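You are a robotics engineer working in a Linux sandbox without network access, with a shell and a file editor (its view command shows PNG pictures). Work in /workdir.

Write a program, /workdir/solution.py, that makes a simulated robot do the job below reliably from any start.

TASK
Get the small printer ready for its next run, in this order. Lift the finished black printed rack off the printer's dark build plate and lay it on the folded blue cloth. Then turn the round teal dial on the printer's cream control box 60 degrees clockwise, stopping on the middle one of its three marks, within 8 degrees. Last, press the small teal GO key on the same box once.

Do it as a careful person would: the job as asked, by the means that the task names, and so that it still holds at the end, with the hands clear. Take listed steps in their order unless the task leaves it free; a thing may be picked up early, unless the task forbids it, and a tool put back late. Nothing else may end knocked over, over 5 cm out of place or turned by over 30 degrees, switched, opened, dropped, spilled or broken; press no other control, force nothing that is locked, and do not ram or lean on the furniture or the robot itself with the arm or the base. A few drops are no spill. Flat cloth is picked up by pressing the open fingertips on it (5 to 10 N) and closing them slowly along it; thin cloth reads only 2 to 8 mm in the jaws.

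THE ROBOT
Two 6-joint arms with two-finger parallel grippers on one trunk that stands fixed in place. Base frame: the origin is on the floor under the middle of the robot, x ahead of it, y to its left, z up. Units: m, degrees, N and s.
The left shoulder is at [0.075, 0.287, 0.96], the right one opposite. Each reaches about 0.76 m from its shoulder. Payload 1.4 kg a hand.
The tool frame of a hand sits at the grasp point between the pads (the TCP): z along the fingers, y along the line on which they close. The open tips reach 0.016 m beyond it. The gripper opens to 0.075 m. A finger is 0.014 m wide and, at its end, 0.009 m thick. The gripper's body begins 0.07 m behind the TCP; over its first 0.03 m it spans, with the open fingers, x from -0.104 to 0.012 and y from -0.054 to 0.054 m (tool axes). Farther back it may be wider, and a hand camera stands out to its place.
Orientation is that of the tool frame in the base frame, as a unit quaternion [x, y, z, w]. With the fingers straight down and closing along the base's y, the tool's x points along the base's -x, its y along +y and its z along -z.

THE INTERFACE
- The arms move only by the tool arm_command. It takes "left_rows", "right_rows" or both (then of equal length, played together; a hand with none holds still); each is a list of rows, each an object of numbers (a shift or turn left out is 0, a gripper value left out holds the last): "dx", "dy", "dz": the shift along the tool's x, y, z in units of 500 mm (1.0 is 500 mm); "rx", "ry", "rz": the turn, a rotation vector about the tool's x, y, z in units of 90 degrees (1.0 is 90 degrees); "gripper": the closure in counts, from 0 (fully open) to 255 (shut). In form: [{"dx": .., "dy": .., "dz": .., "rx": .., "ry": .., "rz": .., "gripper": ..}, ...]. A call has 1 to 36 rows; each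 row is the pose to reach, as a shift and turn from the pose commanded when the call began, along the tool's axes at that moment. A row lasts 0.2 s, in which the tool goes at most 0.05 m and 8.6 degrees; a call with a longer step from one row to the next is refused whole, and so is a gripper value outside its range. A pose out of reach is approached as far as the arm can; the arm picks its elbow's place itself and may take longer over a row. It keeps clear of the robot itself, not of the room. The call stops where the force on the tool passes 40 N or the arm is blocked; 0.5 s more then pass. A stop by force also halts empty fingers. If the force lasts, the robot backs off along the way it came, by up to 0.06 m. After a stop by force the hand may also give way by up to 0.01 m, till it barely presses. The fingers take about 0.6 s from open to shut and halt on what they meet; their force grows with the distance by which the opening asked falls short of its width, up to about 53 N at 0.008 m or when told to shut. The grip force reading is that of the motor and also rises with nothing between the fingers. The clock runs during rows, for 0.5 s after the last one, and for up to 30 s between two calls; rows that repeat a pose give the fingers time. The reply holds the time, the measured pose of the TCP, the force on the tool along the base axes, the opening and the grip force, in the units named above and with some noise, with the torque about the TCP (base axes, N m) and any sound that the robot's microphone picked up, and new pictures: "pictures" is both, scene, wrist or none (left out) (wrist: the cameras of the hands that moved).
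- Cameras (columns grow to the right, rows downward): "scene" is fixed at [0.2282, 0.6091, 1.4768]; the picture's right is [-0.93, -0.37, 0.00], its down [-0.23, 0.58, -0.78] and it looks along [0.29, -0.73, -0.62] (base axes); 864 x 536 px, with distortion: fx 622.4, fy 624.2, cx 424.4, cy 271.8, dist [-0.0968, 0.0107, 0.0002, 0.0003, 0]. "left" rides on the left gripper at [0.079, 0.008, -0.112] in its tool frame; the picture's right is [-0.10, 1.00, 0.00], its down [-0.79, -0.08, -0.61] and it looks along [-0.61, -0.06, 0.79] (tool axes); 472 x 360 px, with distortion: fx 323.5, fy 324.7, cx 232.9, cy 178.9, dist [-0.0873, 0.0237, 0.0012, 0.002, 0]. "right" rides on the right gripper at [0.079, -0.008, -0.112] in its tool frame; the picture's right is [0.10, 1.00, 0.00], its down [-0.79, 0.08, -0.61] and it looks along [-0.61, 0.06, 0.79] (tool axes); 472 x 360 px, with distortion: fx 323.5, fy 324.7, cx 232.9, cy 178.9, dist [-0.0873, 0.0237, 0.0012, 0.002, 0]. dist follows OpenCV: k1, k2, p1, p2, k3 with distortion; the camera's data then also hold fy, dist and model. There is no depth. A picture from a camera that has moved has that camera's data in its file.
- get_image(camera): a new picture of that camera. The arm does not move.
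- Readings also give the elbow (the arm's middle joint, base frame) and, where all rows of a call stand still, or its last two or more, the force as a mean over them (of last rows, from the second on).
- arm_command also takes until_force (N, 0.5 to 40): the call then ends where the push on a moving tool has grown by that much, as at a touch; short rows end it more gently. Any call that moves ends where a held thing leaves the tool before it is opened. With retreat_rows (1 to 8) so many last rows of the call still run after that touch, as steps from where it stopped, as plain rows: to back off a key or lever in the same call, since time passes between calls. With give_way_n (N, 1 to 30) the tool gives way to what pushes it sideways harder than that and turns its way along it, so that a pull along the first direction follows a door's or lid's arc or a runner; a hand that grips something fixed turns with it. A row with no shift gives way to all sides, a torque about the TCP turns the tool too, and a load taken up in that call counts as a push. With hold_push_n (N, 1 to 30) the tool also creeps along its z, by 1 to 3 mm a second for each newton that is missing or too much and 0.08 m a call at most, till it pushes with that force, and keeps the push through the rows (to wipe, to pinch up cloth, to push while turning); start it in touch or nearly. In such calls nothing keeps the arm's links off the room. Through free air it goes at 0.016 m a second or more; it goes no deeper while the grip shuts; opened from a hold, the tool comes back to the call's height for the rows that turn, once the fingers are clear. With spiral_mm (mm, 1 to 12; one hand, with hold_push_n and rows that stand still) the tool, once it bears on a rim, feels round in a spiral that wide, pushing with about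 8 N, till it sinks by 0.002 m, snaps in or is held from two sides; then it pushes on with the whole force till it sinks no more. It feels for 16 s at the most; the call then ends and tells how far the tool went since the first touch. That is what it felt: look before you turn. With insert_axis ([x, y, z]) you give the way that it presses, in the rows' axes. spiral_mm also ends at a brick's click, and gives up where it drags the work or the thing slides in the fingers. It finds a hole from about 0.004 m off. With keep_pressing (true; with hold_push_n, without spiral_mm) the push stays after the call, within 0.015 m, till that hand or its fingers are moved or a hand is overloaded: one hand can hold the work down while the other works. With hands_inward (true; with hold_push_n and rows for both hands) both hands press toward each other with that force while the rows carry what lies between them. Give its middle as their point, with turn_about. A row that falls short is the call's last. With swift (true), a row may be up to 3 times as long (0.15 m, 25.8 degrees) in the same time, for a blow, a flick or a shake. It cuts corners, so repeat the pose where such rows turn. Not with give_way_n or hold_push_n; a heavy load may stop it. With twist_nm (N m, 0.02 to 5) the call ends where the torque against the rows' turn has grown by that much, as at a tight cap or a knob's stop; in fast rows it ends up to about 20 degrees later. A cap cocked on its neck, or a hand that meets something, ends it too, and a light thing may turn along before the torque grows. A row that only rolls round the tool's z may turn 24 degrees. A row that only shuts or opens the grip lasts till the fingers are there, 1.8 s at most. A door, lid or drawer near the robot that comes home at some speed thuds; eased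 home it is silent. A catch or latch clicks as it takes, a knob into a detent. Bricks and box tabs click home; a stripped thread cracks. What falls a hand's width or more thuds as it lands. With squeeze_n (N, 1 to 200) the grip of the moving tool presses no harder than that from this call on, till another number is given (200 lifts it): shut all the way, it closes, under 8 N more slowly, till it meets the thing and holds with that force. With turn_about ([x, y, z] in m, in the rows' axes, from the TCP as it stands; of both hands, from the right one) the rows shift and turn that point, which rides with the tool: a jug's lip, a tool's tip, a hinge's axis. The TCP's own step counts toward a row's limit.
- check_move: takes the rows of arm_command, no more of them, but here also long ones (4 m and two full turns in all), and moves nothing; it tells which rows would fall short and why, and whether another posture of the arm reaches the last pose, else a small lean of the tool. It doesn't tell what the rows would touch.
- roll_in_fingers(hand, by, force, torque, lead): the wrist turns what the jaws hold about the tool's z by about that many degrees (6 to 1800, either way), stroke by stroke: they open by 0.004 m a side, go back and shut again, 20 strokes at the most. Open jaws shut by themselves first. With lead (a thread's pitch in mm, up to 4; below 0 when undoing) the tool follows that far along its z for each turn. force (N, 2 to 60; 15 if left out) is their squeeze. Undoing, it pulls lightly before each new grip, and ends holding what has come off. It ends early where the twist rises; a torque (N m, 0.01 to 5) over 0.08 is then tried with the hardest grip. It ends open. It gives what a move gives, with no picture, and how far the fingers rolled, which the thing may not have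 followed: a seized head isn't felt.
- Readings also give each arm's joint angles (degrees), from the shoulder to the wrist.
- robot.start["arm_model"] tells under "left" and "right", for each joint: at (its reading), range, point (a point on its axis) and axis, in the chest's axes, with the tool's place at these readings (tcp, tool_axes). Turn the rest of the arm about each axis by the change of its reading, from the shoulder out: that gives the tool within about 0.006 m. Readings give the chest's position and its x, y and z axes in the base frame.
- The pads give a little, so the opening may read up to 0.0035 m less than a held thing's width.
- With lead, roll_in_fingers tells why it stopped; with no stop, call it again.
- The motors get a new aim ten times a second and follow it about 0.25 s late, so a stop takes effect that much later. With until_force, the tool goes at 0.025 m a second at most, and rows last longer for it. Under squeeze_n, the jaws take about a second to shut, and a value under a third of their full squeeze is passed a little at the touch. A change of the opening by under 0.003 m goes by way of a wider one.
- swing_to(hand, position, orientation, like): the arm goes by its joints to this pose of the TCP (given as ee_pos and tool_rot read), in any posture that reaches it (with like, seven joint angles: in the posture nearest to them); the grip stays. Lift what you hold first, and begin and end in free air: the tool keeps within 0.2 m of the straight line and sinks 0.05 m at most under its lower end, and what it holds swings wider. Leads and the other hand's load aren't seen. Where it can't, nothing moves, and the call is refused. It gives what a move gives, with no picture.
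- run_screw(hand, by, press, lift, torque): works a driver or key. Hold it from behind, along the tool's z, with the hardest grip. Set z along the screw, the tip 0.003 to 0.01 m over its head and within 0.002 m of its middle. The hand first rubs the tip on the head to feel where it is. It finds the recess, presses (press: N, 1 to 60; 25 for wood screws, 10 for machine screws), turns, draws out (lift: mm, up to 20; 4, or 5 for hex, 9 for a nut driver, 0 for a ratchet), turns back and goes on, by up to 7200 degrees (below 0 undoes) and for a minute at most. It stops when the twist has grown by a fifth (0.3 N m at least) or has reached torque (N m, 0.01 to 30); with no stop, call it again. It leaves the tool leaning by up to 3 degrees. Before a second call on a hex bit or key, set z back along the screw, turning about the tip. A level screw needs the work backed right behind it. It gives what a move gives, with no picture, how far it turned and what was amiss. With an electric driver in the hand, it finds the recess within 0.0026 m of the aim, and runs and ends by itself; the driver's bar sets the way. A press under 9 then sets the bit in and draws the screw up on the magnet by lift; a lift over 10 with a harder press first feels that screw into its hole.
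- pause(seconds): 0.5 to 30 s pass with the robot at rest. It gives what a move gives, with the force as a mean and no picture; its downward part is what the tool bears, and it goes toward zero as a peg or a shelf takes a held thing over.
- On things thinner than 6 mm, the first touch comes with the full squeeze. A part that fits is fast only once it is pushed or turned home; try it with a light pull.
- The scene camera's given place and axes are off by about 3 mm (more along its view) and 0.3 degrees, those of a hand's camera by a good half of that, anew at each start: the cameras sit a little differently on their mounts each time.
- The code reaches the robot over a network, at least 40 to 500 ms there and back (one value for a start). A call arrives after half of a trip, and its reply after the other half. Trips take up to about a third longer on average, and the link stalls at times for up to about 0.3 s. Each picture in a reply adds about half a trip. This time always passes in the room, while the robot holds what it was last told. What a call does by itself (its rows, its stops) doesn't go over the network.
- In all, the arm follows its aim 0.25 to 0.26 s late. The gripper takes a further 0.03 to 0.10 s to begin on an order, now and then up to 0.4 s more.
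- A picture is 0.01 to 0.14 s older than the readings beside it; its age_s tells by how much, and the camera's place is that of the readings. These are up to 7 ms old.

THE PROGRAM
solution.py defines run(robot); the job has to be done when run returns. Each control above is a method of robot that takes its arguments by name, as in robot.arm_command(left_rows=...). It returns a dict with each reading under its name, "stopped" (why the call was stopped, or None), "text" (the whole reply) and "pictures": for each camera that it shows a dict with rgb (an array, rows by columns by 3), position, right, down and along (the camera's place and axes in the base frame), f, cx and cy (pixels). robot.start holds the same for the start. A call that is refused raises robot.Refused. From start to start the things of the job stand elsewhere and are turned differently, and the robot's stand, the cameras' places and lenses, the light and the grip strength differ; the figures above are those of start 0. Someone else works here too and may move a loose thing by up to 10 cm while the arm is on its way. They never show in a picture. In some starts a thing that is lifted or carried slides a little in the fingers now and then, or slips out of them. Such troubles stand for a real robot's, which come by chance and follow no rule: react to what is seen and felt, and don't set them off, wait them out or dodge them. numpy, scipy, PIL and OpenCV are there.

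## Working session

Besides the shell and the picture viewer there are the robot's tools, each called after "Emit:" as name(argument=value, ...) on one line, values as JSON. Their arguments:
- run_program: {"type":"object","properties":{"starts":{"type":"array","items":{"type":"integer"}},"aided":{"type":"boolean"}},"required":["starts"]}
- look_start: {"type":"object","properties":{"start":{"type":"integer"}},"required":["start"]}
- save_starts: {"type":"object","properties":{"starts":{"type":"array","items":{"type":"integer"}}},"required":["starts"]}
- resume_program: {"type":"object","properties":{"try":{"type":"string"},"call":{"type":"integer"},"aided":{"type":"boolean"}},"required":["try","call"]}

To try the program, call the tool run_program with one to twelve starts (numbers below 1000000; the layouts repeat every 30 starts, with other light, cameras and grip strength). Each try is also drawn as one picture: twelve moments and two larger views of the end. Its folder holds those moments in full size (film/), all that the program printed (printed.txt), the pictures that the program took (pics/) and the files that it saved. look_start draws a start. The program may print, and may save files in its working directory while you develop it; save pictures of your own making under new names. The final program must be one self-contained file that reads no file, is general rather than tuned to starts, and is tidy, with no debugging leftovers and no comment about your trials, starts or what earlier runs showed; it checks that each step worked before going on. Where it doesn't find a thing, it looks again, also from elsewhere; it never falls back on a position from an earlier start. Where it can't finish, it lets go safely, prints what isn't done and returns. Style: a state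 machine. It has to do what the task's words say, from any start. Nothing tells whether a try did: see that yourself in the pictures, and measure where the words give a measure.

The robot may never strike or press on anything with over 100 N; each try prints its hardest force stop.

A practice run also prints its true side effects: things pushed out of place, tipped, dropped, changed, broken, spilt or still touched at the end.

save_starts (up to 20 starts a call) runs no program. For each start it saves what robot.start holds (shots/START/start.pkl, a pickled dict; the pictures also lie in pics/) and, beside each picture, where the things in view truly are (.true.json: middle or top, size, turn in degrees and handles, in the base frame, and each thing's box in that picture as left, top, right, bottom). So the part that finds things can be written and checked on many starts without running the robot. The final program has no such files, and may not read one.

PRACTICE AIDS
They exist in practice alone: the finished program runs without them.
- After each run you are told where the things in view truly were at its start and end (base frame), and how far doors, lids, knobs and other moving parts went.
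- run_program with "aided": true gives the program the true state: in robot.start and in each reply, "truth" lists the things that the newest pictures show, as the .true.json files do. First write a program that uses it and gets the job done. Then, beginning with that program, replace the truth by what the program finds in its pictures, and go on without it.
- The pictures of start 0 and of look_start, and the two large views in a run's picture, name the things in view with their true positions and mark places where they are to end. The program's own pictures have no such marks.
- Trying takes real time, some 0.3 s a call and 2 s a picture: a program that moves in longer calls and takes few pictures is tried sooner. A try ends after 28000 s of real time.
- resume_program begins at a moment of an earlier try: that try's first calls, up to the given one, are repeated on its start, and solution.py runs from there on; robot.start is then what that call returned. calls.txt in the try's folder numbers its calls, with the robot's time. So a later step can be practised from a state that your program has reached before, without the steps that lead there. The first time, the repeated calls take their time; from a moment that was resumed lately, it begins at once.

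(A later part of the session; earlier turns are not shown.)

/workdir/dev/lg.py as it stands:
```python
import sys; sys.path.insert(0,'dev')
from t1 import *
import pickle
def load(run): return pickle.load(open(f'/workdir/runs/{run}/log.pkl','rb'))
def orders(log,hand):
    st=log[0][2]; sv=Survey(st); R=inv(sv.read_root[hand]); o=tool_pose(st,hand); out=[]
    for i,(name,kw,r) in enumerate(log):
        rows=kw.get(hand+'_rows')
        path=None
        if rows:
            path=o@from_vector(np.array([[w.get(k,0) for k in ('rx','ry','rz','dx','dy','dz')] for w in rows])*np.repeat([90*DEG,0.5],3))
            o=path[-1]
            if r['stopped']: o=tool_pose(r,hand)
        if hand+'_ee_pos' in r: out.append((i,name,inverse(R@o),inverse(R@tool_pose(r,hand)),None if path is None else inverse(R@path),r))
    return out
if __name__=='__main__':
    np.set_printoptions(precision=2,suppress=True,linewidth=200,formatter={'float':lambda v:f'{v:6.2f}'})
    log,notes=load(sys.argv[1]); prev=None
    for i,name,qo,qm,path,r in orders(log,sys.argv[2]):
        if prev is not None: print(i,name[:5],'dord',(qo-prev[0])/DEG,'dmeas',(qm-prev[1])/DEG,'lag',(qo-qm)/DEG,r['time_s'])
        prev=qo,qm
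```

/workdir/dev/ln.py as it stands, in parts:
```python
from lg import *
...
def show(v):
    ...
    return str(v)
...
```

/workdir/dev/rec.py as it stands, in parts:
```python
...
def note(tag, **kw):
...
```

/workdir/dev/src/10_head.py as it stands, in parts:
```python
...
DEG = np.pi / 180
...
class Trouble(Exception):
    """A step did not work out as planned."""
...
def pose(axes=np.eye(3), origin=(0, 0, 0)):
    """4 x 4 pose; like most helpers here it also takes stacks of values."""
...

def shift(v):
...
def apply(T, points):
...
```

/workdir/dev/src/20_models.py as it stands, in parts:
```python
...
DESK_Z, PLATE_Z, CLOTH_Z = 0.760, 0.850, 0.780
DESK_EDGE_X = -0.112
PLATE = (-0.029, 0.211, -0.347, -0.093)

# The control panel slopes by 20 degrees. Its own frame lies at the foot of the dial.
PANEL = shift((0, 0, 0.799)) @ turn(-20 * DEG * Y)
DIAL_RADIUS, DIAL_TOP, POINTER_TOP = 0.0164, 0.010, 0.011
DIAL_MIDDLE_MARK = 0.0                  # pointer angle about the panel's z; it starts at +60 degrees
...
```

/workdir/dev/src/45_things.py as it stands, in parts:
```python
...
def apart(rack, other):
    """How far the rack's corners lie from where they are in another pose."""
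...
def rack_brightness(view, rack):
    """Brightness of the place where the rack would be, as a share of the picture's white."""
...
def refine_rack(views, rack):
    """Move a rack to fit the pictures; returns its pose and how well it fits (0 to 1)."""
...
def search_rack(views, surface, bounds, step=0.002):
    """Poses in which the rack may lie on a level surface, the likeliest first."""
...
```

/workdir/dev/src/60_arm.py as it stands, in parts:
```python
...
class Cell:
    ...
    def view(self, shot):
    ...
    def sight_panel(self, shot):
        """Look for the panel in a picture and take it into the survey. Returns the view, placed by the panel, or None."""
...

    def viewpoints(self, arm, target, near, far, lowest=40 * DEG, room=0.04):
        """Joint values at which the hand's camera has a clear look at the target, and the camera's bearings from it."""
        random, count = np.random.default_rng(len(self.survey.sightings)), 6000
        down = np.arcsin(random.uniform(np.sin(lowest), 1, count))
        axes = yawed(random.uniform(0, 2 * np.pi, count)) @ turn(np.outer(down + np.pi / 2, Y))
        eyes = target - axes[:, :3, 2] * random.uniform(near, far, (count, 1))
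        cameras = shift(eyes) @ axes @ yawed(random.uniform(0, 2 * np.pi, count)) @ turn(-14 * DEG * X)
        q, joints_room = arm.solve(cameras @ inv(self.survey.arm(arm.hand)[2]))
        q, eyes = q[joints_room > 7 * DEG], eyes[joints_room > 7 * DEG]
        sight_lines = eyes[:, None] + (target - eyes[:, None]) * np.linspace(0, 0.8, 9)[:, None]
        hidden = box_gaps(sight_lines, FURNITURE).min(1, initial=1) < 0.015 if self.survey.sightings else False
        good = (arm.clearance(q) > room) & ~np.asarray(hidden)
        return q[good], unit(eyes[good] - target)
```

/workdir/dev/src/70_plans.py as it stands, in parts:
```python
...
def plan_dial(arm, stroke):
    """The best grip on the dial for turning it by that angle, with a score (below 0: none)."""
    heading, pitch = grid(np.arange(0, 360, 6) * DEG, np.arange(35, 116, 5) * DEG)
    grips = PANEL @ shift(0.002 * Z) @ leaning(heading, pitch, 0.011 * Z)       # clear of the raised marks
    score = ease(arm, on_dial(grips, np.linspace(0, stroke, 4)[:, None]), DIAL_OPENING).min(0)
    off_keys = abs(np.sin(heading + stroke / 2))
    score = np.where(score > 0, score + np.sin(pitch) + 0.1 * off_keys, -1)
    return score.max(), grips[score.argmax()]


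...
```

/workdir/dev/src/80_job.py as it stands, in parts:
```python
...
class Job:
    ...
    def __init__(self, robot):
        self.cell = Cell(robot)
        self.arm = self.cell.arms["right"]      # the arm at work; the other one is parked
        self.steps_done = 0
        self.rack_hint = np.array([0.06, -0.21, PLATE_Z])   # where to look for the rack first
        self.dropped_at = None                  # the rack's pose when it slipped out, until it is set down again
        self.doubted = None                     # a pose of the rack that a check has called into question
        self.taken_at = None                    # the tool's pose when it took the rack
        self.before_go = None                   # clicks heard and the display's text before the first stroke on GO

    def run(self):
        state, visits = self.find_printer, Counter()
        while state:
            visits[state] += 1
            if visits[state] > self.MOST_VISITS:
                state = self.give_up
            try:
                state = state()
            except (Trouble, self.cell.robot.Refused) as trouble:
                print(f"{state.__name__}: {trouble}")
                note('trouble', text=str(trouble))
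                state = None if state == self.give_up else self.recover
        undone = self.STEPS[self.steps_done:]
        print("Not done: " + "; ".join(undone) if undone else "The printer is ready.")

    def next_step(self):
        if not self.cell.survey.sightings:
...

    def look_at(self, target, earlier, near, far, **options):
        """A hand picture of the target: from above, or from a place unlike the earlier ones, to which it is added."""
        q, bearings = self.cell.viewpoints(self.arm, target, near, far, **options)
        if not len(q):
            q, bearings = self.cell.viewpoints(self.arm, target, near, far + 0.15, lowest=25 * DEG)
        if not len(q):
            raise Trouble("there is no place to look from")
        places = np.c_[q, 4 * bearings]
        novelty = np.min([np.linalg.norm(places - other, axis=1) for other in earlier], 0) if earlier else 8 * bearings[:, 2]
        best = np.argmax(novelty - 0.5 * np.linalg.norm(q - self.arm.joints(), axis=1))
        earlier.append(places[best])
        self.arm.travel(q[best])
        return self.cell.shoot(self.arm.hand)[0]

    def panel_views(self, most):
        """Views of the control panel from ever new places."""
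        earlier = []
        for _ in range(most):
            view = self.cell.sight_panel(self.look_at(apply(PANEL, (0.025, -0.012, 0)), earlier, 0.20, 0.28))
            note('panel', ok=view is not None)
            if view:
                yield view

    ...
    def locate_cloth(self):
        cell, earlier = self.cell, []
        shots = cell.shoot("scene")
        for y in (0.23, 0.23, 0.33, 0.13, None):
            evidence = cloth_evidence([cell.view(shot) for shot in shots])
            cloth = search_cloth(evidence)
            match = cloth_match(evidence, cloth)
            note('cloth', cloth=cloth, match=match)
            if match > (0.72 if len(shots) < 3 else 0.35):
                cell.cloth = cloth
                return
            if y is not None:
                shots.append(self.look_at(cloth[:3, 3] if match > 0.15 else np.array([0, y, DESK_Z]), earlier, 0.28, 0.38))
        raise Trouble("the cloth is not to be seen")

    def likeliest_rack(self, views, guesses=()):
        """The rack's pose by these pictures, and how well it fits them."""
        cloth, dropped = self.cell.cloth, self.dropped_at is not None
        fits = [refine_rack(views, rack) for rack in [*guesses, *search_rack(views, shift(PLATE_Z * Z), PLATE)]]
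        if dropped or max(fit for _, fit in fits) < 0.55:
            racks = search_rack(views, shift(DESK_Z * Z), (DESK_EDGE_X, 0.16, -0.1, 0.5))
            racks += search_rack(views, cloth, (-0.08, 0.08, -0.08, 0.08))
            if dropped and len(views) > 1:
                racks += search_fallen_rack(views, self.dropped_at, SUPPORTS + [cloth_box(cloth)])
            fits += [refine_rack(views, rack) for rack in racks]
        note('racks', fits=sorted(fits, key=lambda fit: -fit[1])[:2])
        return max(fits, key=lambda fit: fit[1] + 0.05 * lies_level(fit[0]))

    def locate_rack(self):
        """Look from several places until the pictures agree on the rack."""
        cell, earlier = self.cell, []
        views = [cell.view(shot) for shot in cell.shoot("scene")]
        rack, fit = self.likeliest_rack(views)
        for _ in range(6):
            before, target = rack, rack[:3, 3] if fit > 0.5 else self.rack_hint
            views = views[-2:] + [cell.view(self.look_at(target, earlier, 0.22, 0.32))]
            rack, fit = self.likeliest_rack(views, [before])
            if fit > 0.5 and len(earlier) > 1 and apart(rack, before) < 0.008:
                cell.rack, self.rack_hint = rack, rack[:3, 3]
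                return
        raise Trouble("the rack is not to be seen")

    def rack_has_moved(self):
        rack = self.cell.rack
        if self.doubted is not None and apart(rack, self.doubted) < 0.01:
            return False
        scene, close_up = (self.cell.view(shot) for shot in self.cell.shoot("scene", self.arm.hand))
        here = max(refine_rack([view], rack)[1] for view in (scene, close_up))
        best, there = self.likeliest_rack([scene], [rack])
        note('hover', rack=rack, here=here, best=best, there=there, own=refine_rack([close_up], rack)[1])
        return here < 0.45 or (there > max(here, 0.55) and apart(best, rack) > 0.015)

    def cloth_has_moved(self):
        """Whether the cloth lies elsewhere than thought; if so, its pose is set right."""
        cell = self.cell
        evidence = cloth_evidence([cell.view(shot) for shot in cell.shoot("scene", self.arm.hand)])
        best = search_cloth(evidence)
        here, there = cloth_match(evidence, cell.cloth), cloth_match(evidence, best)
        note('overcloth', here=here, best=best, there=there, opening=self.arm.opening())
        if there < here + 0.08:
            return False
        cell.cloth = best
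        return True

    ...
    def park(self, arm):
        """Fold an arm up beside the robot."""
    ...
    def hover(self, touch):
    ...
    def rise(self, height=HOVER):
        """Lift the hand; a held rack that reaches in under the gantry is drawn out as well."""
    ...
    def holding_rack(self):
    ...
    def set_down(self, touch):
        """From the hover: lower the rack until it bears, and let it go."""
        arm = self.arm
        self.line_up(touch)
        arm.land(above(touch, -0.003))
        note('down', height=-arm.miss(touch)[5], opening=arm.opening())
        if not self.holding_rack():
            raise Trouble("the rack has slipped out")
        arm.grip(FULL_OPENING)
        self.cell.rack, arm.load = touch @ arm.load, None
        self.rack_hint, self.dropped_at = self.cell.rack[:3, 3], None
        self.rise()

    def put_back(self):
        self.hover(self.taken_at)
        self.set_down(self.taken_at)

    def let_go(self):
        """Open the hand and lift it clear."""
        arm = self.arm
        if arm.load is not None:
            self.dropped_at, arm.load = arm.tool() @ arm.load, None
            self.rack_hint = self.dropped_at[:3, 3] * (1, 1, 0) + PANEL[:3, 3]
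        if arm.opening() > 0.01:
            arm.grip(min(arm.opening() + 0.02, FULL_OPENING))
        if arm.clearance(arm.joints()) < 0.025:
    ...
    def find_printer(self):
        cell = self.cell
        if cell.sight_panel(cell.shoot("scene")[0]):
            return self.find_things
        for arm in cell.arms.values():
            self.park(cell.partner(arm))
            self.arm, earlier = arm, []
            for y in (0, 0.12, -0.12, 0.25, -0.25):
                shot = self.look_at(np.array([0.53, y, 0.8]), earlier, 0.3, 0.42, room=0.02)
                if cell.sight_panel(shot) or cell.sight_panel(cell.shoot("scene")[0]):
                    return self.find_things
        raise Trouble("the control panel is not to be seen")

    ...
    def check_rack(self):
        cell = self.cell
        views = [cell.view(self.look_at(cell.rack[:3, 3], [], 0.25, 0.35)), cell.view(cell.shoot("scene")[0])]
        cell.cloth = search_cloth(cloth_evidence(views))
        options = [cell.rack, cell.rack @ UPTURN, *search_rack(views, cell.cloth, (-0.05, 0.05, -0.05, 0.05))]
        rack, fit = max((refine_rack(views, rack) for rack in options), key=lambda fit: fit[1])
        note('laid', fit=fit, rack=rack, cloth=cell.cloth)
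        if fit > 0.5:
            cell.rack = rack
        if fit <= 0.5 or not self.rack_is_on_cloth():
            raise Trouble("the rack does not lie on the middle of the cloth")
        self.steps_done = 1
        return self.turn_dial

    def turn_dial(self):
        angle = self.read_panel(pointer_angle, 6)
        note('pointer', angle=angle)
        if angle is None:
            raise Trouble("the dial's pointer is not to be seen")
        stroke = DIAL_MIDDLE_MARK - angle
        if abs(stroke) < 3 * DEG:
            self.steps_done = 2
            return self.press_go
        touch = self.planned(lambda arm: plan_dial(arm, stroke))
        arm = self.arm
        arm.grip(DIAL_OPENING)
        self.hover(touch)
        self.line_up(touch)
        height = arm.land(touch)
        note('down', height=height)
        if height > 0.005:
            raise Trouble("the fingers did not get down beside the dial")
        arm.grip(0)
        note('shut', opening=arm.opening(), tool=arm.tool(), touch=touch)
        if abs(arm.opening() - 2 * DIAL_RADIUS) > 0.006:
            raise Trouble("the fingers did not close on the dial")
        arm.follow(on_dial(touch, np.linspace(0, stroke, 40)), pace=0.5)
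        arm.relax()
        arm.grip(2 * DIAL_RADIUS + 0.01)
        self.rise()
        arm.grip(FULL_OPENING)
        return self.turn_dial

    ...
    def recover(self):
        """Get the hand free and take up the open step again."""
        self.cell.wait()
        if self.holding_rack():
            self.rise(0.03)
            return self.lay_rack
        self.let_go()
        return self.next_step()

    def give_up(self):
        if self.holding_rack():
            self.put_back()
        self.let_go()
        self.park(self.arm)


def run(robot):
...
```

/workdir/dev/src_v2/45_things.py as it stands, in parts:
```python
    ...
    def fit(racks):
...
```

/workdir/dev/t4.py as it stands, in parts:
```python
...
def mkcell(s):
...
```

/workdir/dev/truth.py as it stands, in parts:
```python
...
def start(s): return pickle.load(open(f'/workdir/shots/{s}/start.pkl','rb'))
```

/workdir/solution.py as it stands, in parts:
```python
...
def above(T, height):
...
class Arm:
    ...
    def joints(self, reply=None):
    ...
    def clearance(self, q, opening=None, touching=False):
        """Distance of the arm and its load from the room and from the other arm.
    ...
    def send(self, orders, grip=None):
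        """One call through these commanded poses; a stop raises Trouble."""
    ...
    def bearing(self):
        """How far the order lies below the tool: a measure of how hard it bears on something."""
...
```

Emit:
run_program(starts=[11,13,21,25,27], aided=true)

```text
start 11: the program ran to its end; ended at 148 s after 89 calls; force stops 0; side effects: none; picture: runs/032_start11/film.png
truly, at the start (base frame, m): printed tool rack middle [0.719, -0.028, 0.86], turned 45.0 degrees; folded cleaning cloth middle [0.393, 0.221, 0.77], turned -43.0 degrees; small printer dial middle [0.535, 0.053, 0.803], turned to 0.0 degrees (shut 0.0, open 120.0); go key middle [0.562, 0.012, 0.794], slid to -0.0 (shut 0.0, open 0.002); small printer type key middle [0.585, 0.032, 0.805], slid to -0.0 (shut 0.0, open 0.002); small printer feed tube middle [0.655, 0.193, 1.117]
truly, at the end (base frame, m): printed tool rack middle [0.719, -0.028, 0.86], turned 45.0 degrees; folded cleaning cloth middle [0.393, 0.221, 0.77], turned -43.0 degrees; small printer dial middle [0.535, 0.053, 0.803], turned to 0.0 degrees (shut 0.0, open 120.0); go key middle [0.562, 0.012, 0.794], slid to -0.0 (shut 0.0, open 0.002); art brush middle [0.211, 0.607, 0.765], turned -43.0 degrees; usb stick middle [0.368, 0.46, 0.764], turned -25.0 degrees; marker pen middle [0.216, 0.64, 0.769], turned -48.0 degrees; printed plaque middle [0.267, 0.67, 0.767], turned -45.0 degrees; filler tin lid middle [0.129, 0.716, 0.762], turned -20.0 degrees; filler tin middle [0.198, 0.742, 0.771], turned -45.0 degrees; printed sensor case middle [0.474, 0.594, 0.768], turned -54.0 degrees; crimson pla spool middle [0.555, 0.414, 0.81], turned -25.0 degrees; glue stick middle [0.499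, 0.675, 0.808], turned -45.0 degrees; bench scale tare button middle [0.074, 0.774, 0.779], slid to -0.0 (shut 0.0, open 0.002); dryer lid middle [0.407, 0.817, 0.884], turned to -0.0 degrees (shut 0.0, open 95.0)
truly, parts that move: small printer dial turns from 0 (shut) to 120 (open) degrees: 0 at the start, 0 to 0 on the way, 0 at the end; go key slides from 0 (shut) to 2 (open) mm: -0 at the start, -0 to -0 on the way, -0 at the end; small printer type key slides from 0 (shut) to 2 (open) mm: -0 at the start, -0 to -0 on the way, -0 at the end; bench scale tare button slides from 0 (shut) to 2 (open) mm: -0 at the start, -0 to -0 on the way, -0 at the end; dryer lid turns from 0 (shut) to 95 (open) degrees: -0 at the start, -0 to -0 on the way, -0 at the end; small printer bed slides from 0 (shut) to 170 (open) mm: 0 at the start, 0 to 0 on the way, 0 at the end; small printer head slides from -15 (shut) to 210 (open) mm: 0 at the start, 0 to 0 on the way, 0 at the end; small printer beam slides from -80 (shut) to 80 (open) mm: 0 at the start, 0 to 0 on the way, 0 at the end
find_things: there is no place to look from
find_things: there is no place to look from
find_things: there is no place to look from
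find_things: there is no place to look from
find_things: there is no place to look from
find_things: there is no place to look from
find_things: there is no place to look from
find_things: there is no place to look from
find_things: there is no place to look from
find_things: there is no place to look from
Not done: lay the rack on the cloth; turn the dial to its middle mark; press GO

start 13: the program ran to its end; ended at 268 s after 136 calls; force stops 0; side effects: none; picture: runs/032_start13/film.png
truly, at the start (base frame, m): printed tool rack middle [0.657, -0.185, 0.86], turned -43.0 degrees; folded cleaning cloth middle [0.355, 0.064, 0.77], turned -154.0 degrees; small printer dial middle [0.5, -0.053, 0.803], turned to 0.0 degrees (shut 0.0, open 120.0); go key middle [0.527, -0.094, 0.794], slid to -0.0 (shut 0.0, open 0.002); usb stick middle [0.332, 0.354, 0.764], turned -25.0 degrees; brass nozzle middle [0.383, 0.405, 0.769], turned -45.0 degrees; nozzle dish middle [0.392, 0.414, 0.767], turned 45.0 degrees; brass nozzle middle [0.4, 0.422, 0.769], turned -45.0 degrees; crimson pla spool middle [0.52, 0.308, 0.81], turned -25.0 degrees; printed enclosure middle [0.314, 0.484, 0.771], turned -45.0 degrees; art brush middle [0.175, 0.501, 0.765], turned -43.0 degrees; printed sensor case middle [0.438, 0.488, 0.768], turned -54.0 degrees; dryer dial middle [0.334, 0.563, 0.784], turned to 0.0 degrees (shut 0.0, open 120.0); marker pen middle [0.18, 0.534, 0.769], turned -48.0 degrees; printed plaque middle [0.231, 0.564, 0.767], turned -45.0 degrees; glue stick middle [0.463, 0.569, 0.808], turned -45.0 degrees
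truly, at the end (base frame, m): printed tool rack middle [0.364, 0.06, 0.79], turned 65.0 degrees; folded cleaning cloth middle [0.355, 0.064, 0.77], turned -154.0 degrees; small printer dial middle [0.5, -0.053, 0.803], turned to 58.4 degrees (shut 0.0, open 120.0); go key middle [0.527, -0.094, 0.794], slid to -0.0 (shut 0.0, open 0.002); art brush middle [0.175, 0.501, 0.765], turned -43.0 degrees; printed enclosure middle [0.314, 0.484, 0.771], turned -45.0 degrees; marker pen middle [0.18, 0.534, 0.769], turned -48.0 degrees; printed plaque middle [0.231, 0.564, 0.767], turned -45.0 degrees; dryer dial middle [0.334, 0.563, 0.784], turned to 0.0 degrees (shut 0.0, open 120.0); dryer start key middle [0.294, 0.612, 0.786], slid to -0.0 (shut 0.0, open 0.002); usb stick middle [0.332, 0.354, 0.764], turned -25.0 degrees; brass nozzle middle [0.383, 0.405, 0.769], turned -45.0 degrees; brass nozzle middle [0.4, 0.422, 0.769], turned -45.0 degrees; nozzle dish middle [0.392, 0.414, 0.767], turned 45.0 degrees; filler tin middle [0.162, 0.636, 0.771], turned -45.0 degrees; filler tin lid middle [0.094, 0.61, 0.762], turned -20.0 degrees
truly, parts that move: small printer dial turns from 0 (shut) to 120 (open) degrees: 0 at the start, 0 to 58.5 on the way, 58.4 at the end; go key slides from 0 (shut) to 2 (open) mm: -0 at the start, -0 to 2 on the way, -0 at the end; dryer dial turns from 0 (shut) to 120 (open) degrees: 0 at the start, 0 to 0 on the way, 0 at the end; dryer start key slides from 0 (shut) to 2 (open) mm: -0 at the start, -0 to -0 on the way, -0 at the end; dryer lid turns from 0 (shut) to 95 (open) degrees: -0 at the start, -0 to -0 on the way, -0 at the end; small printer type key slides from 0 (shut) to 2 (open) mm: -0 at the start, -0 to -0 on the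 way, -0 at the end; small printer head slides from -15 (shut) to 210 (open) mm: 0 at the start, 0 to 0 on the way, 0 at the end; small printer power switch turns from -12 (shut) to 12 (open) degrees: 12 at the start, 12 to 12 on the way, 12 at the end
fake rack [31. -6.  0.]
pick_rack: the rack is no longer where it was
fake cloth [33. 56.  0.]
The printer is ready.

start 21: the program ran to its end; ended at 276 s after 158 calls; force stops 0; side effects: none; picture: runs/032_start21/film.png
truly, at the start (base frame, m): printed tool rack middle [0.719, -0.169, 0.86], turned 45.0 degrees; folded cleaning cloth middle [0.443, 0.035, 0.77], turned -152.0 degrees; small printer dial middle [0.535, -0.089, 0.803], turned to 0.0 degrees (shut 0.0, open 120.0); go key middle [0.562, -0.129, 0.794], slid to -0.0 (shut 0.0, open 0.002); usb stick middle [0.368, 0.318, 0.764], turned -25.0 degrees; brass nozzle middle [0.419, 0.369, 0.769], turned -45.0 degrees; printed enclosure middle [0.35, 0.449, 0.771], turned -45.0 degrees; nozzle dish middle [0.428, 0.378, 0.767], turned 45.0 degrees; brass nozzle middle [0.436, 0.386, 0.769], turned -45.0 degrees; art brush middle [0.211, 0.465, 0.765], turned -43.0 degrees; crimson pla spool middle [0.555, 0.272, 0.81], turned -25.0 degrees; marker pen middle [0.216, 0.499, 0.769], turned -48.0 degrees; dryer dial middle [0.369, 0.528, 0.784], turned to 0.0 degrees (shut 0.0, open 120.0); printed sensor case middle [0.474, 0.453, 0.768], turned -54.0 degrees; printed plaque middle [0.267, 0.528, 0.767], turned -45.0 degrees; dryer start key middle [0.33, 0.577, 0.786], slid to -0.0 (shut 0.0, open 0.002)
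truly, at the end (base frame, m): printed tool rack middle [0.452, 0.035, 0.79], turned 46.0 degrees; folded cleaning cloth middle [0.443, 0.035, 0.77], turned -152.0 degrees; small printer dial middle [0.535, -0.089, 0.803], turned to 58.2 degrees (shut 0.0, open 120.0); go key middle [0.562, -0.129, 0.794], slid to -0.0 (shut 0.0, open 0.002); marker pen middle [0.216, 0.499, 0.769], turned -48.0 degrees; art brush middle [0.211, 0.465, 0.765], turned -43.0 degrees; printed plaque middle [0.267, 0.528, 0.767], turned -45.0 degrees; printed enclosure middle [0.35, 0.449, 0.771], turned -45.0 degrees; dryer start key middle [0.33, 0.577, 0.786], slid to -0.0 (shut 0.0, open 0.002); dryer dial middle [0.369, 0.528, 0.784], turned to 0.0 degrees (shut 0.0, open 120.0); filler tin middle [0.198, 0.601, 0.771], turned -45.0 degrees; filler tin lid middle [0.129, 0.575, 0.762], turned -20.0 degrees; dryer lid middle [0.407, 0.676, 0.884], turned to -0.0 degrees (shut 0.0, open 95.0); usb stick middle [0.368, 0.318, 0.764], turned -25.0 degrees; brass nozzle middle [0.419, 0.369, 0.769], turned -45.0 degrees; bench scale tare button middle [0.074, 0.632, 0.779], slid to -0.0 (shut 0.0, open 0.002)
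truly, parts that move: small printer dial turns from 0 (shut) to 120 (open) degrees: 0 at the start, 0 to 58.2 on the way, 58.2 at the end; go key slides from 0 (shut) to 2 (open) mm: -0 at the start, -0 to 2 on the way, -0 at the end; dryer dial turns from 0 (shut) to 120 (open) degrees: 0 at the start, 0 to 0 on the way, 0 at the end; dryer start key slides from 0 (shut) to 2 (open) mm: -0 at the start, -0 to -0 on the way, -0 at the end; dryer lid turns from 0 (shut) to 95 (open) degrees: -0 at the start, -0 to -0 on the way, -0 at the end; bench scale tare button slides from 0 (shut) to 2 (open) mm: -0 at the start, -0 to -0 on the way, -0 at the end; small printer type key slides from 0 (shut) to 2 (open) mm: -0 at the start, -0 to -0 on the way, -0 at the end; small printer bed slides from 0 (shut) to 170 (open) mm: 0 at the start, 0 to 0.1 on the way, 0.1 at the end
fake rack [ 10. -20.   0.]
pick_rack: the rack is no longer where it was
fake cloth [-31.  20.   0.]
The printer is ready.

start 25: the program ran to its end; ended at 290 s after 153 calls; force stops 0; side effects: none; picture: runs/032_start25/film.png
truly, at the start (base frame, m): printed tool rack middle [0.709, -0.181, 0.86], turned -36.0 degrees; folded cleaning cloth middle [0.418, 0.098, 0.77], turned -87.0 degrees; small printer dial middle [0.535, -0.018, 0.803], turned to 0.0 degrees (shut 0.0, open 120.0); go key middle [0.562, -0.059, 0.794], slid to -0.0 (shut 0.0, open 0.002); usb stick middle [0.368, 0.389, 0.764], turned -25.0 degrees; small printer feed tube middle [0.655, 0.122, 1.117]; small printer type key middle [0.585, -0.039, 0.805], slid to -0.0 (shut 0.0, open 0.002); crimson pla spool middle [0.555, 0.343, 0.81], turned -25.0 degrees; brass nozzle middle [0.419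, 0.44, 0.769], turned -45.0 degrees
truly, at the end (base frame, m): printed tool rack middle [0.432, 0.104, 0.79], turned 45.0 degrees; folded cleaning cloth middle [0.418, 0.098, 0.77], turned -87.0 degrees; small printer dial middle [0.535, -0.018, 0.803], turned to 59.1 degrees (shut 0.0, open 120.0); go key middle [0.562, -0.059, 0.794], slid to -0.0 (shut 0.0, open 0.002); art brush middle [0.211, 0.536, 0.765], turned -43.0 degrees; marker pen middle [0.216, 0.569, 0.769], turned -48.0 degrees; printed enclosure middle [0.35, 0.52, 0.771], turned -45.0 degrees; printed plaque middle [0.267, 0.599, 0.767], turned -45.0 degrees; usb stick middle [0.368, 0.389, 0.764], turned -25.0 degrees; dryer dial middle [0.369, 0.598, 0.784], turned to 0.0 degrees (shut 0.0, open 120.0); brass nozzle middle [0.419, 0.44, 0.769], turned -45.0 degrees; dryer start key middle [0.33, 0.648, 0.786], slid to -0.0 (shut 0.0, open 0.002); nozzle dish middle [0.428, 0.449, 0.767], turned 45.0 degrees; brass nozzle middle [0.436, 0.457, 0.769], turned -45.0 degrees; filler tin lid middle [0.129, 0.646, 0.762], turned -20.0 degrees; filler tin middle [0.198, 0.672, 0.771], turned -45.0 degrees
truly, parts that move: small printer dial turns from 0 (shut) to 120 (open) degrees: 0 at the start, 0 to 59.1 on the way, 59.1 at the end; go key slides from 0 (shut) to 2 (open) mm: -0 at the start, -0 to 2 on the way, -0 at the end; small printer type key slides from 0 (shut) to 2 (open) mm: -0 at the start, -0 to -0 on the way, -0 at the end; dryer dial turns from 0 (shut) to 120 (open) degrees: 0 at the start, 0 to 0 on the way, 0 at the end; dryer lid turns from 0 (shut) to 95 (open) degrees: -0 at the start, -0 to -0 on the way, -0 at the end; small printer head slides from -15 (shut) to 210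 (open) mm: 0 at the start, 0 to 0 on the way, 0 at the end; small printer power switch turns from -12 (shut) to 12 (open) degrees: 12 at the start, 12 to 12 on the way, 12 at the end; small printer beam slides from -80 (shut) to 80 (open) mm: 0 at the start, 0 to 0 on the way, 0 at the end
fake rack [ 45. -19.   0.]
pick_rack: the rack is no longer where it was
fake cloth [-7. 79.  0.]
The printer is ready.

start 27: the program ran to its end; ended at 232 s after 131 calls; force stops 0; side effects: none; picture: runs/032_start27/film.png
truly, at the start (base frame, m): printed tool rack middle [0.755, -0.134, 0.86], turned 45.0 degrees; folded cleaning cloth middle [0.357, 0.179, 0.77], turned -49.0 degrees; small printer dial middle [0.57, -0.053, 0.803], turned to 0.0 degrees (shut 0.0, open 120.0); go key middle [0.597, -0.094, 0.794], slid to -0.0 (shut 0.0, open 0.002); usb stick middle [0.403, 0.354, 0.764], turned -25.0 degrees; small printer type key middle [0.62, -0.074, 0.805], slid to -0.0 (shut 0.0, open 0.002)
truly, at the end (base frame, m): printed tool rack middle [0.37, 0.184, 0.79], turned 61.0 degrees; folded cleaning cloth middle [0.357, 0.179, 0.77], turned -49.0 degrees; small printer dial middle [0.57, -0.053, 0.803], turned to 58.3 degrees (shut 0.0, open 120.0); go key middle [0.597, -0.094, 0.794], slid to -0.0 (shut 0.0, open 0.002); art brush middle [0.246, 0.501, 0.765], turned -43.0 degrees; marker pen middle [0.251, 0.534, 0.769], turned -48.0 degrees; printed plaque middle [0.302, 0.564, 0.767], turned -45.0 degrees; filler tin lid middle [0.165, 0.61, 0.762], turned -20.0 degrees; printed enclosure middle [0.385, 0.485, 0.771], turned -45.0 degrees; filler tin middle [0.233, 0.636, 0.771], turned -45.0 degrees; dryer start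 key middle [0.365, 0.612, 0.786], slid to -0.0 (shut 0.0, open 0.002); dryer dial middle [0.404, 0.563, 0.784], turned to 0.0 degrees (shut 0.0, open 120.0); usb stick middle [0.403, 0.354, 0.764], turned -25.0 degrees; brass nozzle middle [0.454, 0.405, 0.769], turned -45.0 degrees; dryer lid middle [0.442, 0.712, 0.884], turned to -0.0 degrees (shut 0.0, open 95.0); brass nozzle middle [0.471, 0.422, 0.769], turned -45.0 degrees
truly, parts that move: small printer dial turns from 0 (shut) to 120 (open) degrees: 0 at the start, 0 to 58.3 on the way, 58.3 at the end; go key slides from 0 (shut) to 2 (open) mm: -0 at the start, -0 to 2 on the way, -0 at the end; small printer type key slides from 0 (shut) to 2 (open) mm: -0 at the start, -0 to -0 on the way, -0 at the end; dryer start key slides from 0 (shut) to 2 (open) mm: -0 at the start, -0 to -0 on the way, -0 at the end; dryer dial turns from 0 (shut) to 120 (open) degrees: 0 at the start, 0 to 0 on the way, 0 at the end; dryer lid turns from 0 (shut) to 95 (open) degrees: -0 at the start, -0 to -0 on the way, -0 at the end; small printer bed slides from 0 (shut) to 170 (open) mm: 0 at the start, 0 to 0.2 on the way, 0.2 at the end; small printer head slides from -15 (shut) to 210 (open) mm: 0 at the start, 0 to 0 on the way, 0 at the end
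fake rack [28. -3.  0.]
pick_rack: the rack is no longer where it was
fake cloth [-21.  60.   0.]
The printer is ready.
```

```bash
cd /workdir; python dev/ln.py 032_start11 | cut -c1-200 | head -24; for r in 13 21 25 27; do python dev/ln.py 032_start$r | grep -E "hover|overcloth|shut|down" | cut -c1-150; echo; done
```

```text
== 032_start11
7 9.1 panel ok=True 
11 18.6 panel ok=True 
14 23.8 panel ok=True 
17 28.6 panel ok=True 
19 30.1 cloth cloth=(12,212,780;0.0) match=0.748 
21 31.8 racks fits=[[(111,-59,760;90.0) 0.576] [(130,493,760;-79.0) 0.507]] 
21 31.8 trouble text=there is no place to look from 
26 41.6 cloth cloth=(12,212,780;0.0) match=0.748 
28 43.3 racks fits=[[(111,-61,760;90.1) 0.580] [(130,491,760;-79.0) 0.520]] 
28 43.3 trouble text=there is no place to look from 
33 53.1 cloth cloth=(12,212,780;0.0) match=0.748 
35 54.8 racks fits=[[(111,-61,760;90.1) 0.586] [(130,493,760;-79.1) 0.506]] 
35 54.8 trouble text=there is no place to look from 
40 64.4 cloth cloth=(12,212,780;0.0) match=0.747 
42 66.0 racks fits=[[(110,-59,760;90.0) 0.581] [(130,492,760;-79.0) 0.510]] 
42 66.0 trouble text=there is no place to look from 
47 75.6 cloth cloth=(12,212,780;0.0) match=0.748 
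49 77.2 racks fits=[[(111,-59,760;90.0) 0.581] [(130,491,760;-79.0) 0.534]] 
49 77.2 trouble text=there is no place to look from 
54 86.9 cloth cloth=(12,212,780;0.0) match=0.748 
56 88.6 racks fits=[[(111,-60,760;90.0) 0.587] [(130,491,760;-79.0) 0.526]] 
56 88.6 trouble text=there is no place to look from 
61 98.4 cloth cloth=(12,212,780;0.0) match=0.747 
39 80.8 hover rack=(47,-212,850;-76.2) here=0.216 best=(17,-205,850;-87.5) there=0.905 own=0.201 
64 135.9 hover rack=(16,-205,850;-87.8) here=0.807 best=(16,-205,850;-87.2) there=0.808 own=0.299 
67 142.7 down height=0.001 
68 144.4 shut opening=0.062 grip=(-8,-0,14;180.0) off [ 2.3 -1.2  2.7] F [0.7, 0.2, 0.4] [-3.5, -0.9, 1.3]
75 159.1 overcloth here=0.403 best=(-22,178,780;72.0) there=0.817 opening=0.062 
81 165.4 overcloth here=0.670 best=(-26,178,780;72.0) there=0.674 opening=0.062 
87 173.8 down height=-0.001 opening=0.062 
105 209.0 down height=-0.003 
106 210.3 shut opening=0.033 off [-0.2  2.8 -2. ] F [-0.4, -0.2, -0.1] [0.8, -0.1, 2.3]

49 90.1 hover rack=(84,-208,850;6.6) here=0.589 best=(73,-187,850;0.9) there=0.676 own=0.511 
78 146.2 hover rack=(74,-188,850;0.5) here=0.555 best=(73,-187,850;0.5) there=0.470 own=0.555 
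82 155.8 down height=0.002 
83 157.5 shut opening=0.062 grip=(-16,-0,15;-180.0) off [ 4.9 -3.2  4.1] F [0.4, 0.6, 0.4] [2.6, 0.1, 3.2]
92 170.2 overcloth here=0.583 best=(18,146,780;75.0) there=0.782 opening=0.062 
101 179.4 overcloth here=0.672 best=(16,146,780;72.0) there=0.672 opening=0.062 
108 188.0 down height=-0.000 opening=0.062 
125 219.4 down height=-0.002 
126 220.6 shut opening=0.032 off [ 1.8  0.4 -1.2] F [0.2, -0.3, 0.1] [1.1, 0.1, 3.6]

39 81.2 hover rack=(53,-257,850;-77.5) here=0.237 best=(5,-239,850;-80.3) there=0.752 own=0.237 
68 139.8 hover rack=(7,-238,850;-80.9) here=0.688 best=(5,-239,850;-80.4) there=0.694 own=0.255 
71 146.8 down height=0.001 
72 148.6 shut opening=0.062 grip=(-56,-0,14;180.0) off [ 2.4 -0.6  3.3] F [0.5, 0.5, 0.0] [2.0, 1.1, 2.5]
80 164.5 overcloth here=0.329 best=(-4,160,780;45.0) there=0.887 opening=0.062 
86 171.2 overcloth here=0.514 best=(-8,158,780;45.0) there=0.517 opening=0.062 
95 183.8 down height=0.001 opening=0.062 
112 218.1 down height=-0.002 
113 219.4 shut opening=0.033 off [ 1.6  1.3 -2.2] F [0.2, -0.5, 0.1] [-4.0, -2.1, 0.6]

35 65.7 hover rack=(102,-190,850;-3.1) here=0.516 best=(72,-187,850;0.5) there=0.709 own=0.485 
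59 116.1 hover rack=(73,-188,850;0.2) here=0.715 best=(72,-187,850;0.7) there=0.715 own=0.352 
63 123.5 down height=0.001 
64 124.7 shut opening=0.062 grip=(-32,-0,13;-180.0) off [ 3.1 -1.4  3. ] F [0.4, -0.4, 0.1] [2.2, -1.9, 2.7]
71 136.6 overcloth here=0.467 best=(16,306,780;0.0) there=0.900 opening=0.062 
78 143.1 overcloth here=0.684 best=(18,302,780;0.0) there=0.687 opening=0.062 
84 150.7 down height=0.003 opening=0.062 
103 183.4 down height=-0.001 
104 184.7 shut opening=0.033 off [ 2.9  0.3 -1.2] F [-0.5, -0.5, -0.5] [1.0, -0.9, 2.8]
```

View /workdir/runs/032_start11/film.png

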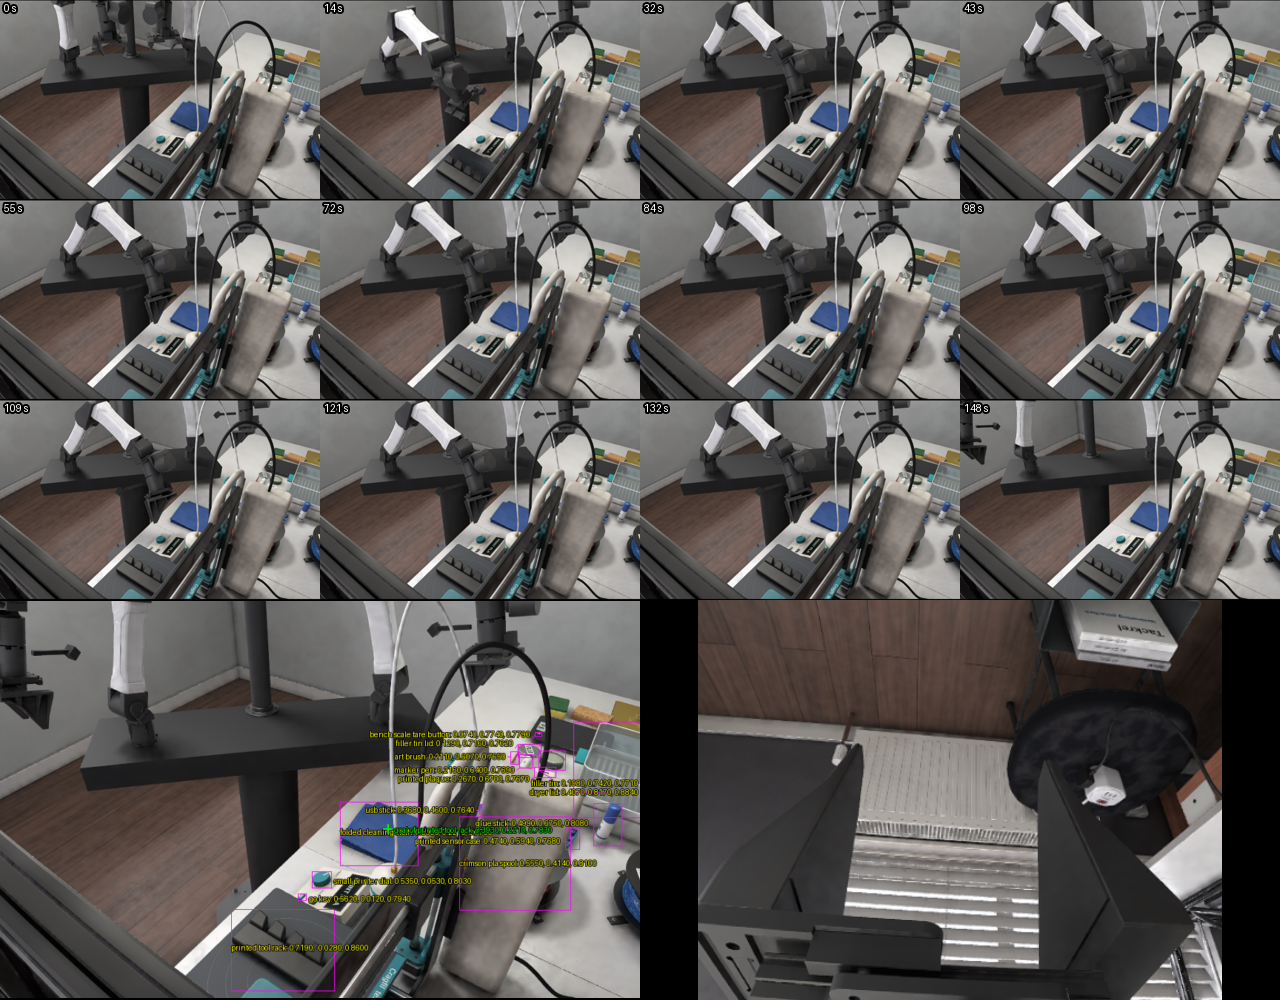

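```bash
cd /workdir; python - <<'E'
p='dev/src/80_job.py'; s=open(p).read()
a=s.index("    def look_at("); b=s.index("        places = np.c_[q, 4 * bearings]")
s=s[:a]+'''    def look_at(self, targets, earlier, near, far, room=0.04):
        """A hand picture of the first target that can be looked at.

        It is taken from above, or from a place unlike the earlier ones, to which it is added.
        """
        options = (self.cell.viewpoints(self.arm, target, near, far + farther, lowest * DEG, room)
                   for target in targets for farther, lowest in ((0, 40), (0.15, 25)))
        q, bearings = next((option for option in options if len(option[0])), (None, None))
        if q is None:
            raise Trouble("there is no place to look from")
'''+s[b:]
s=s.replace("self.look_at(apply(PANEL, (0.025, -0.012, 0)), earlier, 0.20, 0.28)","self.look_at([PANEL_MIDDLE], earlier, 0.20, 0.28)")
s=s.replace('''                shots.append(self.look_at(cloth[:3, 3] if match > 0.15 else np.array([0, y, DESK_Z]), earlier, 0.28, 0.38))
''','''                targets = [cloth[:3, 3]] * int(match > 0.15) + [(0, y, DESK_Z), (0, 0.1, DESK_Z)]
                shots.append(self.look_at(targets, earlier, 0.28, 0.38))
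''')
s=s.replace('''        if dropped or max(fit for _, fit in fits) < 0.55:
''','''        if dropped or (len(views) > 1 and max(fit for _, fit in fits) < 0.55):
''')
s=s.replace('''        for _ in range(6):
            before, target = rack, rack[:3, 3] if fit > 0.5 else self.rack_hint
            views = views[-2:] + [cell.view(self.look_at(target, earlier, 0.22, 0.32))]
''','''        for place in [self.rack_hint] * 3 + [ON_PLATE, PANEL_MIDDLE, cell.cloth[:3, 3]]:
            before, targets = rack, [rack[:3, 3]] * int(fit > 0.5) + [place, PANEL_MIDDLE]
            views = views[-2:] + [cell.view(self.look_at(targets, earlier, 0.22, 0.32))]
''')
s=s.replace('''        self.rack_hint = np.array([0.06, -0.21, PLATE_Z])   # where to look for the rack first
''','''        self.rack_hint = ON_PLATE               # where to look for the rack first
''')
a=s.index("        here = max(refine_rack([view], rack)"); b=s.index("    def cloth_has_moved")
s=s[:a]+'''        seen, fit = max(self.likeliest_rack([scene], [rack]), refine_rack([close_up], rack), key=lambda fit: fit[1])
        note('hover', rack=rack, seen=seen, fit=fit, own=refine_rack([close_up], rack)[1])
        return fit < 0.45 or apart(seen, rack) > 0.015

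'''+s[b:]
s=s.replace("self.look_at(np.array([0.53, y, 0.8]), earlier","self.look_at([(0.53, y, 0.8)], earlier")
s=s.replace("self.look_at(cell.rack[:3, 3], [], 0.25, 0.35)","self.look_at([cell.rack[:3, 3]], [], 0.25, 0.35)")
open(p,'w').write(s)
p='dev/src/60_arm.py'; s=open(p).read()
s=s.replace("def viewpoints(self, arm, target, near, far, lowest=40 * DEG, room=0.04):","def viewpoints(self, arm, target, near, far, lowest, room):")
open(p,'w').write(s)
p='dev/src/20_models.py'; s=open(p).read()
s=s.replace('''PLATE = (-0.029, 0.211, -0.347, -0.093)
''','''PLATE = (-0.029, 0.211, -0.347, -0.093)
ON_PLATE = np.array([0.06, -0.21, PLATE_Z])
''')
s=s.replace('''DIAL_RADIUS, DIAL_TOP,''','''PANEL_MIDDLE = apply(PANEL, (0.025, -0.012, 0))
DIAL_RADIUS, DIAL_TOP,''')
open(p,'w').write(s)
p='dev/src/70_plans.py'; s=open(p).read()
s=s.replace("PANEL @ shift(0.002 * Z) @ leaning","PANEL @ shift(0.003 * Z) @ leaning")
open(p,'w').write(s)
p='dev/src/80_job.py'; s=open(p).read()
s=s.replace("if height > 0.005:\n            raise Trouble(\"the fingers did not get down beside the dial\")","if height > 0.004:\n            raise Trouble(\"the fingers did not get down beside the dial\")")
open(p,'w').write(s)
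E
cat > dev/t17.py <<'E'
from t4 import *
for s in range(40):
    c=mkcell(s); c.survey.sightings=[]; st=start(s); c.survey.rough=pose()
    v=c.sight_panel(('scene',st['pictures']['scene'],st))
    if v is None: print(s,'no panel'); continue
    v=c.view(('scene',st['pictures']['scene'],st))
    fits=sorted([refine_rack([v],r) for r in search_rack([v],shift(PLATE_Z*Z),PLATE)],key=lambda f:-f[1])
    print(s,' '.join(f'{apart(r,c.rack)*1000:.0f}mm:{f:.2f}' for r,f in fits),'bright %.2f'%rack_brightness(v,c.rack))
E
python dev/t17.py
```

```text
0 2mm:0.66 264mm:0.53 256mm:0.39 215mm:0.25 bright 0.36
1 1mm:0.80 206mm:0.31 183mm:0.21 254mm:0.10 bright 0.35
2 0mm:0.91 218mm:0.45 183mm:0.32 247mm:0.22 bright 0.22
3 1mm:0.66 240mm:0.29 192mm:0.28 280mm:0.24 bright 0.23
4 2mm:0.62 204mm:0.34 307mm:0.11 251mm:0.10 bright 0.31
5 1mm:0.86 210mm:0.31 190mm:0.30 198mm:0.30 bright 0.21
6 3mm:0.70 194mm:0.27 194mm:0.24 198mm:0.20 bright 0.33
7 1mm:0.53 81mm:0.35 215mm:0.34 239mm:0.07 bright 0.24
8 2mm:0.90 202mm:0.32 183mm:0.27 203mm:0.20 bright 0.23
9 1mm:0.94 186mm:0.32 237mm:0.25 230mm:0.14 bright 0.20
10 3mm:0.66 203mm:0.28 224mm:0.21 236mm:0.20 bright 0.45
11 2mm:0.42 31mm:0.37 249mm:0.26 200mm:0.22 bright 0.51
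12 2mm:0.72 204mm:0.31 227mm:0.19 271mm:0.18 bright 0.40
13 2mm:0.94 1mm:0.93 200mm:0.32 280mm:0.22 bright 0.20
14 2mm:0.94 198mm:0.34 233mm:0.26 261mm:0.11 bright 0.19
15 1mm:0.94 1mm:0.94 240mm:0.29 191mm:0.27 bright 0.19
16 2mm:0.96 196mm:0.24 201mm:0.23 197mm:0.20 bright 0.27
17 2mm:0.69 190mm:0.33 330mm:0.22 300mm:0.11 bright 0.17
18 2mm:0.68 246mm:0.34 236mm:0.24 313mm:0.21 bright 0.41
19 3mm:0.74 259mm:0.32 192mm:0.21 274mm:0.15 bright 0.33
20 2mm:0.73 253mm:0.43 203mm:0.28 256mm:0.26 bright 0.39
21 1mm:0.82 1mm:0.82 217mm:0.68 250mm:0.23 bright 0.21
22 3mm:0.77 199mm:0.40 221mm:0.27 231mm:0.18 bright 0.17
23 1mm:0.91 236mm:0.33 218mm:0.29 245mm:0.09 bright 0.18
24 1mm:0.83 1mm:0.83 217mm:0.69 190mm:0.24 bright 0.22
25 2mm:0.80 244mm:0.41 272mm:0.32 191mm:0.15 bright 0.16
26 1mm:0.86 233mm:0.36 107mm:0.32 282mm:0.16 bright 0.35
27 1mm:0.75 253mm:0.38 191mm:0.23 242mm:0.22 bright 0.28
28 70mm:0.45 207mm:0.34 223mm:0.29 315mm:0.06 bright 0.17
29 3mm:0.66 215mm:0.35 277mm:0.21 238mm:0.07 bright 0.25
30 1mm:0.93 1mm:0.93 196mm:0.38 247mm:0.26 bright 0.20
31 3mm:0.62 202mm:0.52 213mm:0.24 218mm:0.19 bright 0.40
32 3mm:0.76 205mm:0.33 298mm:0.16 239mm:0.16 bright 0.38
33 2mm:0.72 283mm:0.39 206mm:0.37 219mm:0.11 bright 0.26
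34 2mm:0.65 204mm:0.31 226mm:0.22 255mm:0.21 bright 0.43
35 2mm:0.71 262mm:0.37 240mm:0.21 92mm:0.09 bright 0.31
36 2mm:0.55 35mm:0.41 195mm:0.20 217mm:0.18 bright 0.48
37 1mm:0.89 207mm:0.31 190mm:0.23 239mm:0.11 bright 0.33
38 2mm:0.73 44mm:0.41 188mm:0.29 209mm:0.21 bright 0.40
39 no panel
```

```bash
cd /workdir; python - <<'E'
p='dev/src/80_job.py'; s=open(p).read()
s=s.replace('''    def run(self):
        state, visits = self.find_printer, Counter()
        while state:
            visits[state] += 1
            if visits[state] > self.MOST_VISITS:
                state = self.give_up
            try:
                state = state()
            except (Trouble, self.cell.robot.Refused) as trouble:
                print(f"{state.__name__}: {trouble}")
                note('trouble', text=str(trouble))
                state = None if state == self.give_up else self.recover
        undone = self.STEPS[self.steps_done:]
        print("Not done: " + "; ".join(undone) if undone else "The printer is ready.")
''','''    def run(self):
        state, visits = self.find_printer, Counter()
        while state:
            visits[state] += 1
            state = self.attempt(state) if visits[state] <= self.MOST_VISITS else self.give_up()
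        undone = self.STEPS[self.steps_done:]
        print("Not done: " + "; ".join(undone) if undone else "The printer is ready.")

    def attempt(self, state):
        try:
            return state()
        except (Trouble, self.cell.robot.Refused) as trouble:
            print(f"{state.__name__}: {trouble}")
            note('trouble', text=str(trouble))
            return self.recover
''')
s=s.replace('''    def put_back(self):
        self.hover(self.taken_at)
        self.set_down(self.taken_at)
''','''    def put_back(self):
        """Return a held rack to where it was taken."""
        if self.holding_rack():
            self.hover(self.taken_at)
            self.set_down(self.taken_at)

    def lower_rack(self):
        """Lower a held rack onto whatever is under it."""
        arm = self.arm
        while self.holding_rack() and arm.bearing() < 2 * arm.BEARING:
            arm.send(above(arm.order, np.array([-0.005, -0.01])))
''')
s=s.replace('''        if self.holding_rack():
            self.rise(0.03)
            return self.lay_rack
        self.let_go()
        return self.next_step()

    def give_up(self):
        if self.holding_rack():
            self.put_back()
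        self.let_go()
        self.park(self.arm)
''','''        if not self.holding_rack():
            self.let_go()
            return self.next_step()
        if self.arm.clearance(self.arm.joints()) < 0.015:
            self.rise(0.03)
        return self.lay_rack

    def give_up(self):
        """Set down what is held and take the hand away; each part is tried even if the one before fails."""
        for part in (self.put_back, self.lower_rack, self.let_go, self.clear_away):
            self.attempt(part)
''')
open(p,'w').write(s)
E
awk 'length>120{print FILENAME": "FNR": "length}' dev/src/*.py; python -m pyflakes --version 2>/dev/null; cat > dev/final.sh <<'E'
cd /workdir; cat dev/src/*.py | grep -v "^ *note(" > solution.py; python -c "import ast;ast.parse(open(\"solution.py\").read())"
E
sh dev/final.sh; python - <<'E'
import ast,re
src=open('/workdir/solution.py').read(); t=ast.parse(src)
names=[n.name for n in ast.walk(t) if isinstance(n,(ast.FunctionDef,ast.ClassDef))]+[x.id for n in ast.walk(t) if isinstance(n,ast.Assign) for tg in n.targets for x in ast.walk(tg) if isinstance(x,ast.Name)]
for n in sorted(set(names)):
    if len(re.findall(r'\b'+re.escape(n)+r'\b',src))<2: print('unused',n)
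for f in ast.walk(t):
    if isinstance(f,ast.FunctionDef):
        st={x.id for x in ast.walk(f) if isinstance(x,ast.Name) and isinstance(x.ctx,ast.Store)}|{a.arg for a in f.args.args}; ld={x.id for x in ast.walk(f) if isinstance(x,ast.Name) and isinstance(x.ctx,ast.Load)}
        if st-ld-{'_','self'}: print(f.name,st-ld)
E
```

```text
dev/src/50_survey.py: 75: 124
dev/src/60_arm.py: 47: 121
dev/src/60_arm.py: 277: 122
dev/src/70_plans.py: 8: 123
dev/src/70_plans.py: 55: 122
dev/src/80_job.py: 54: 125
unused PANEL_POINTS
unused RACK_LENGTH
```

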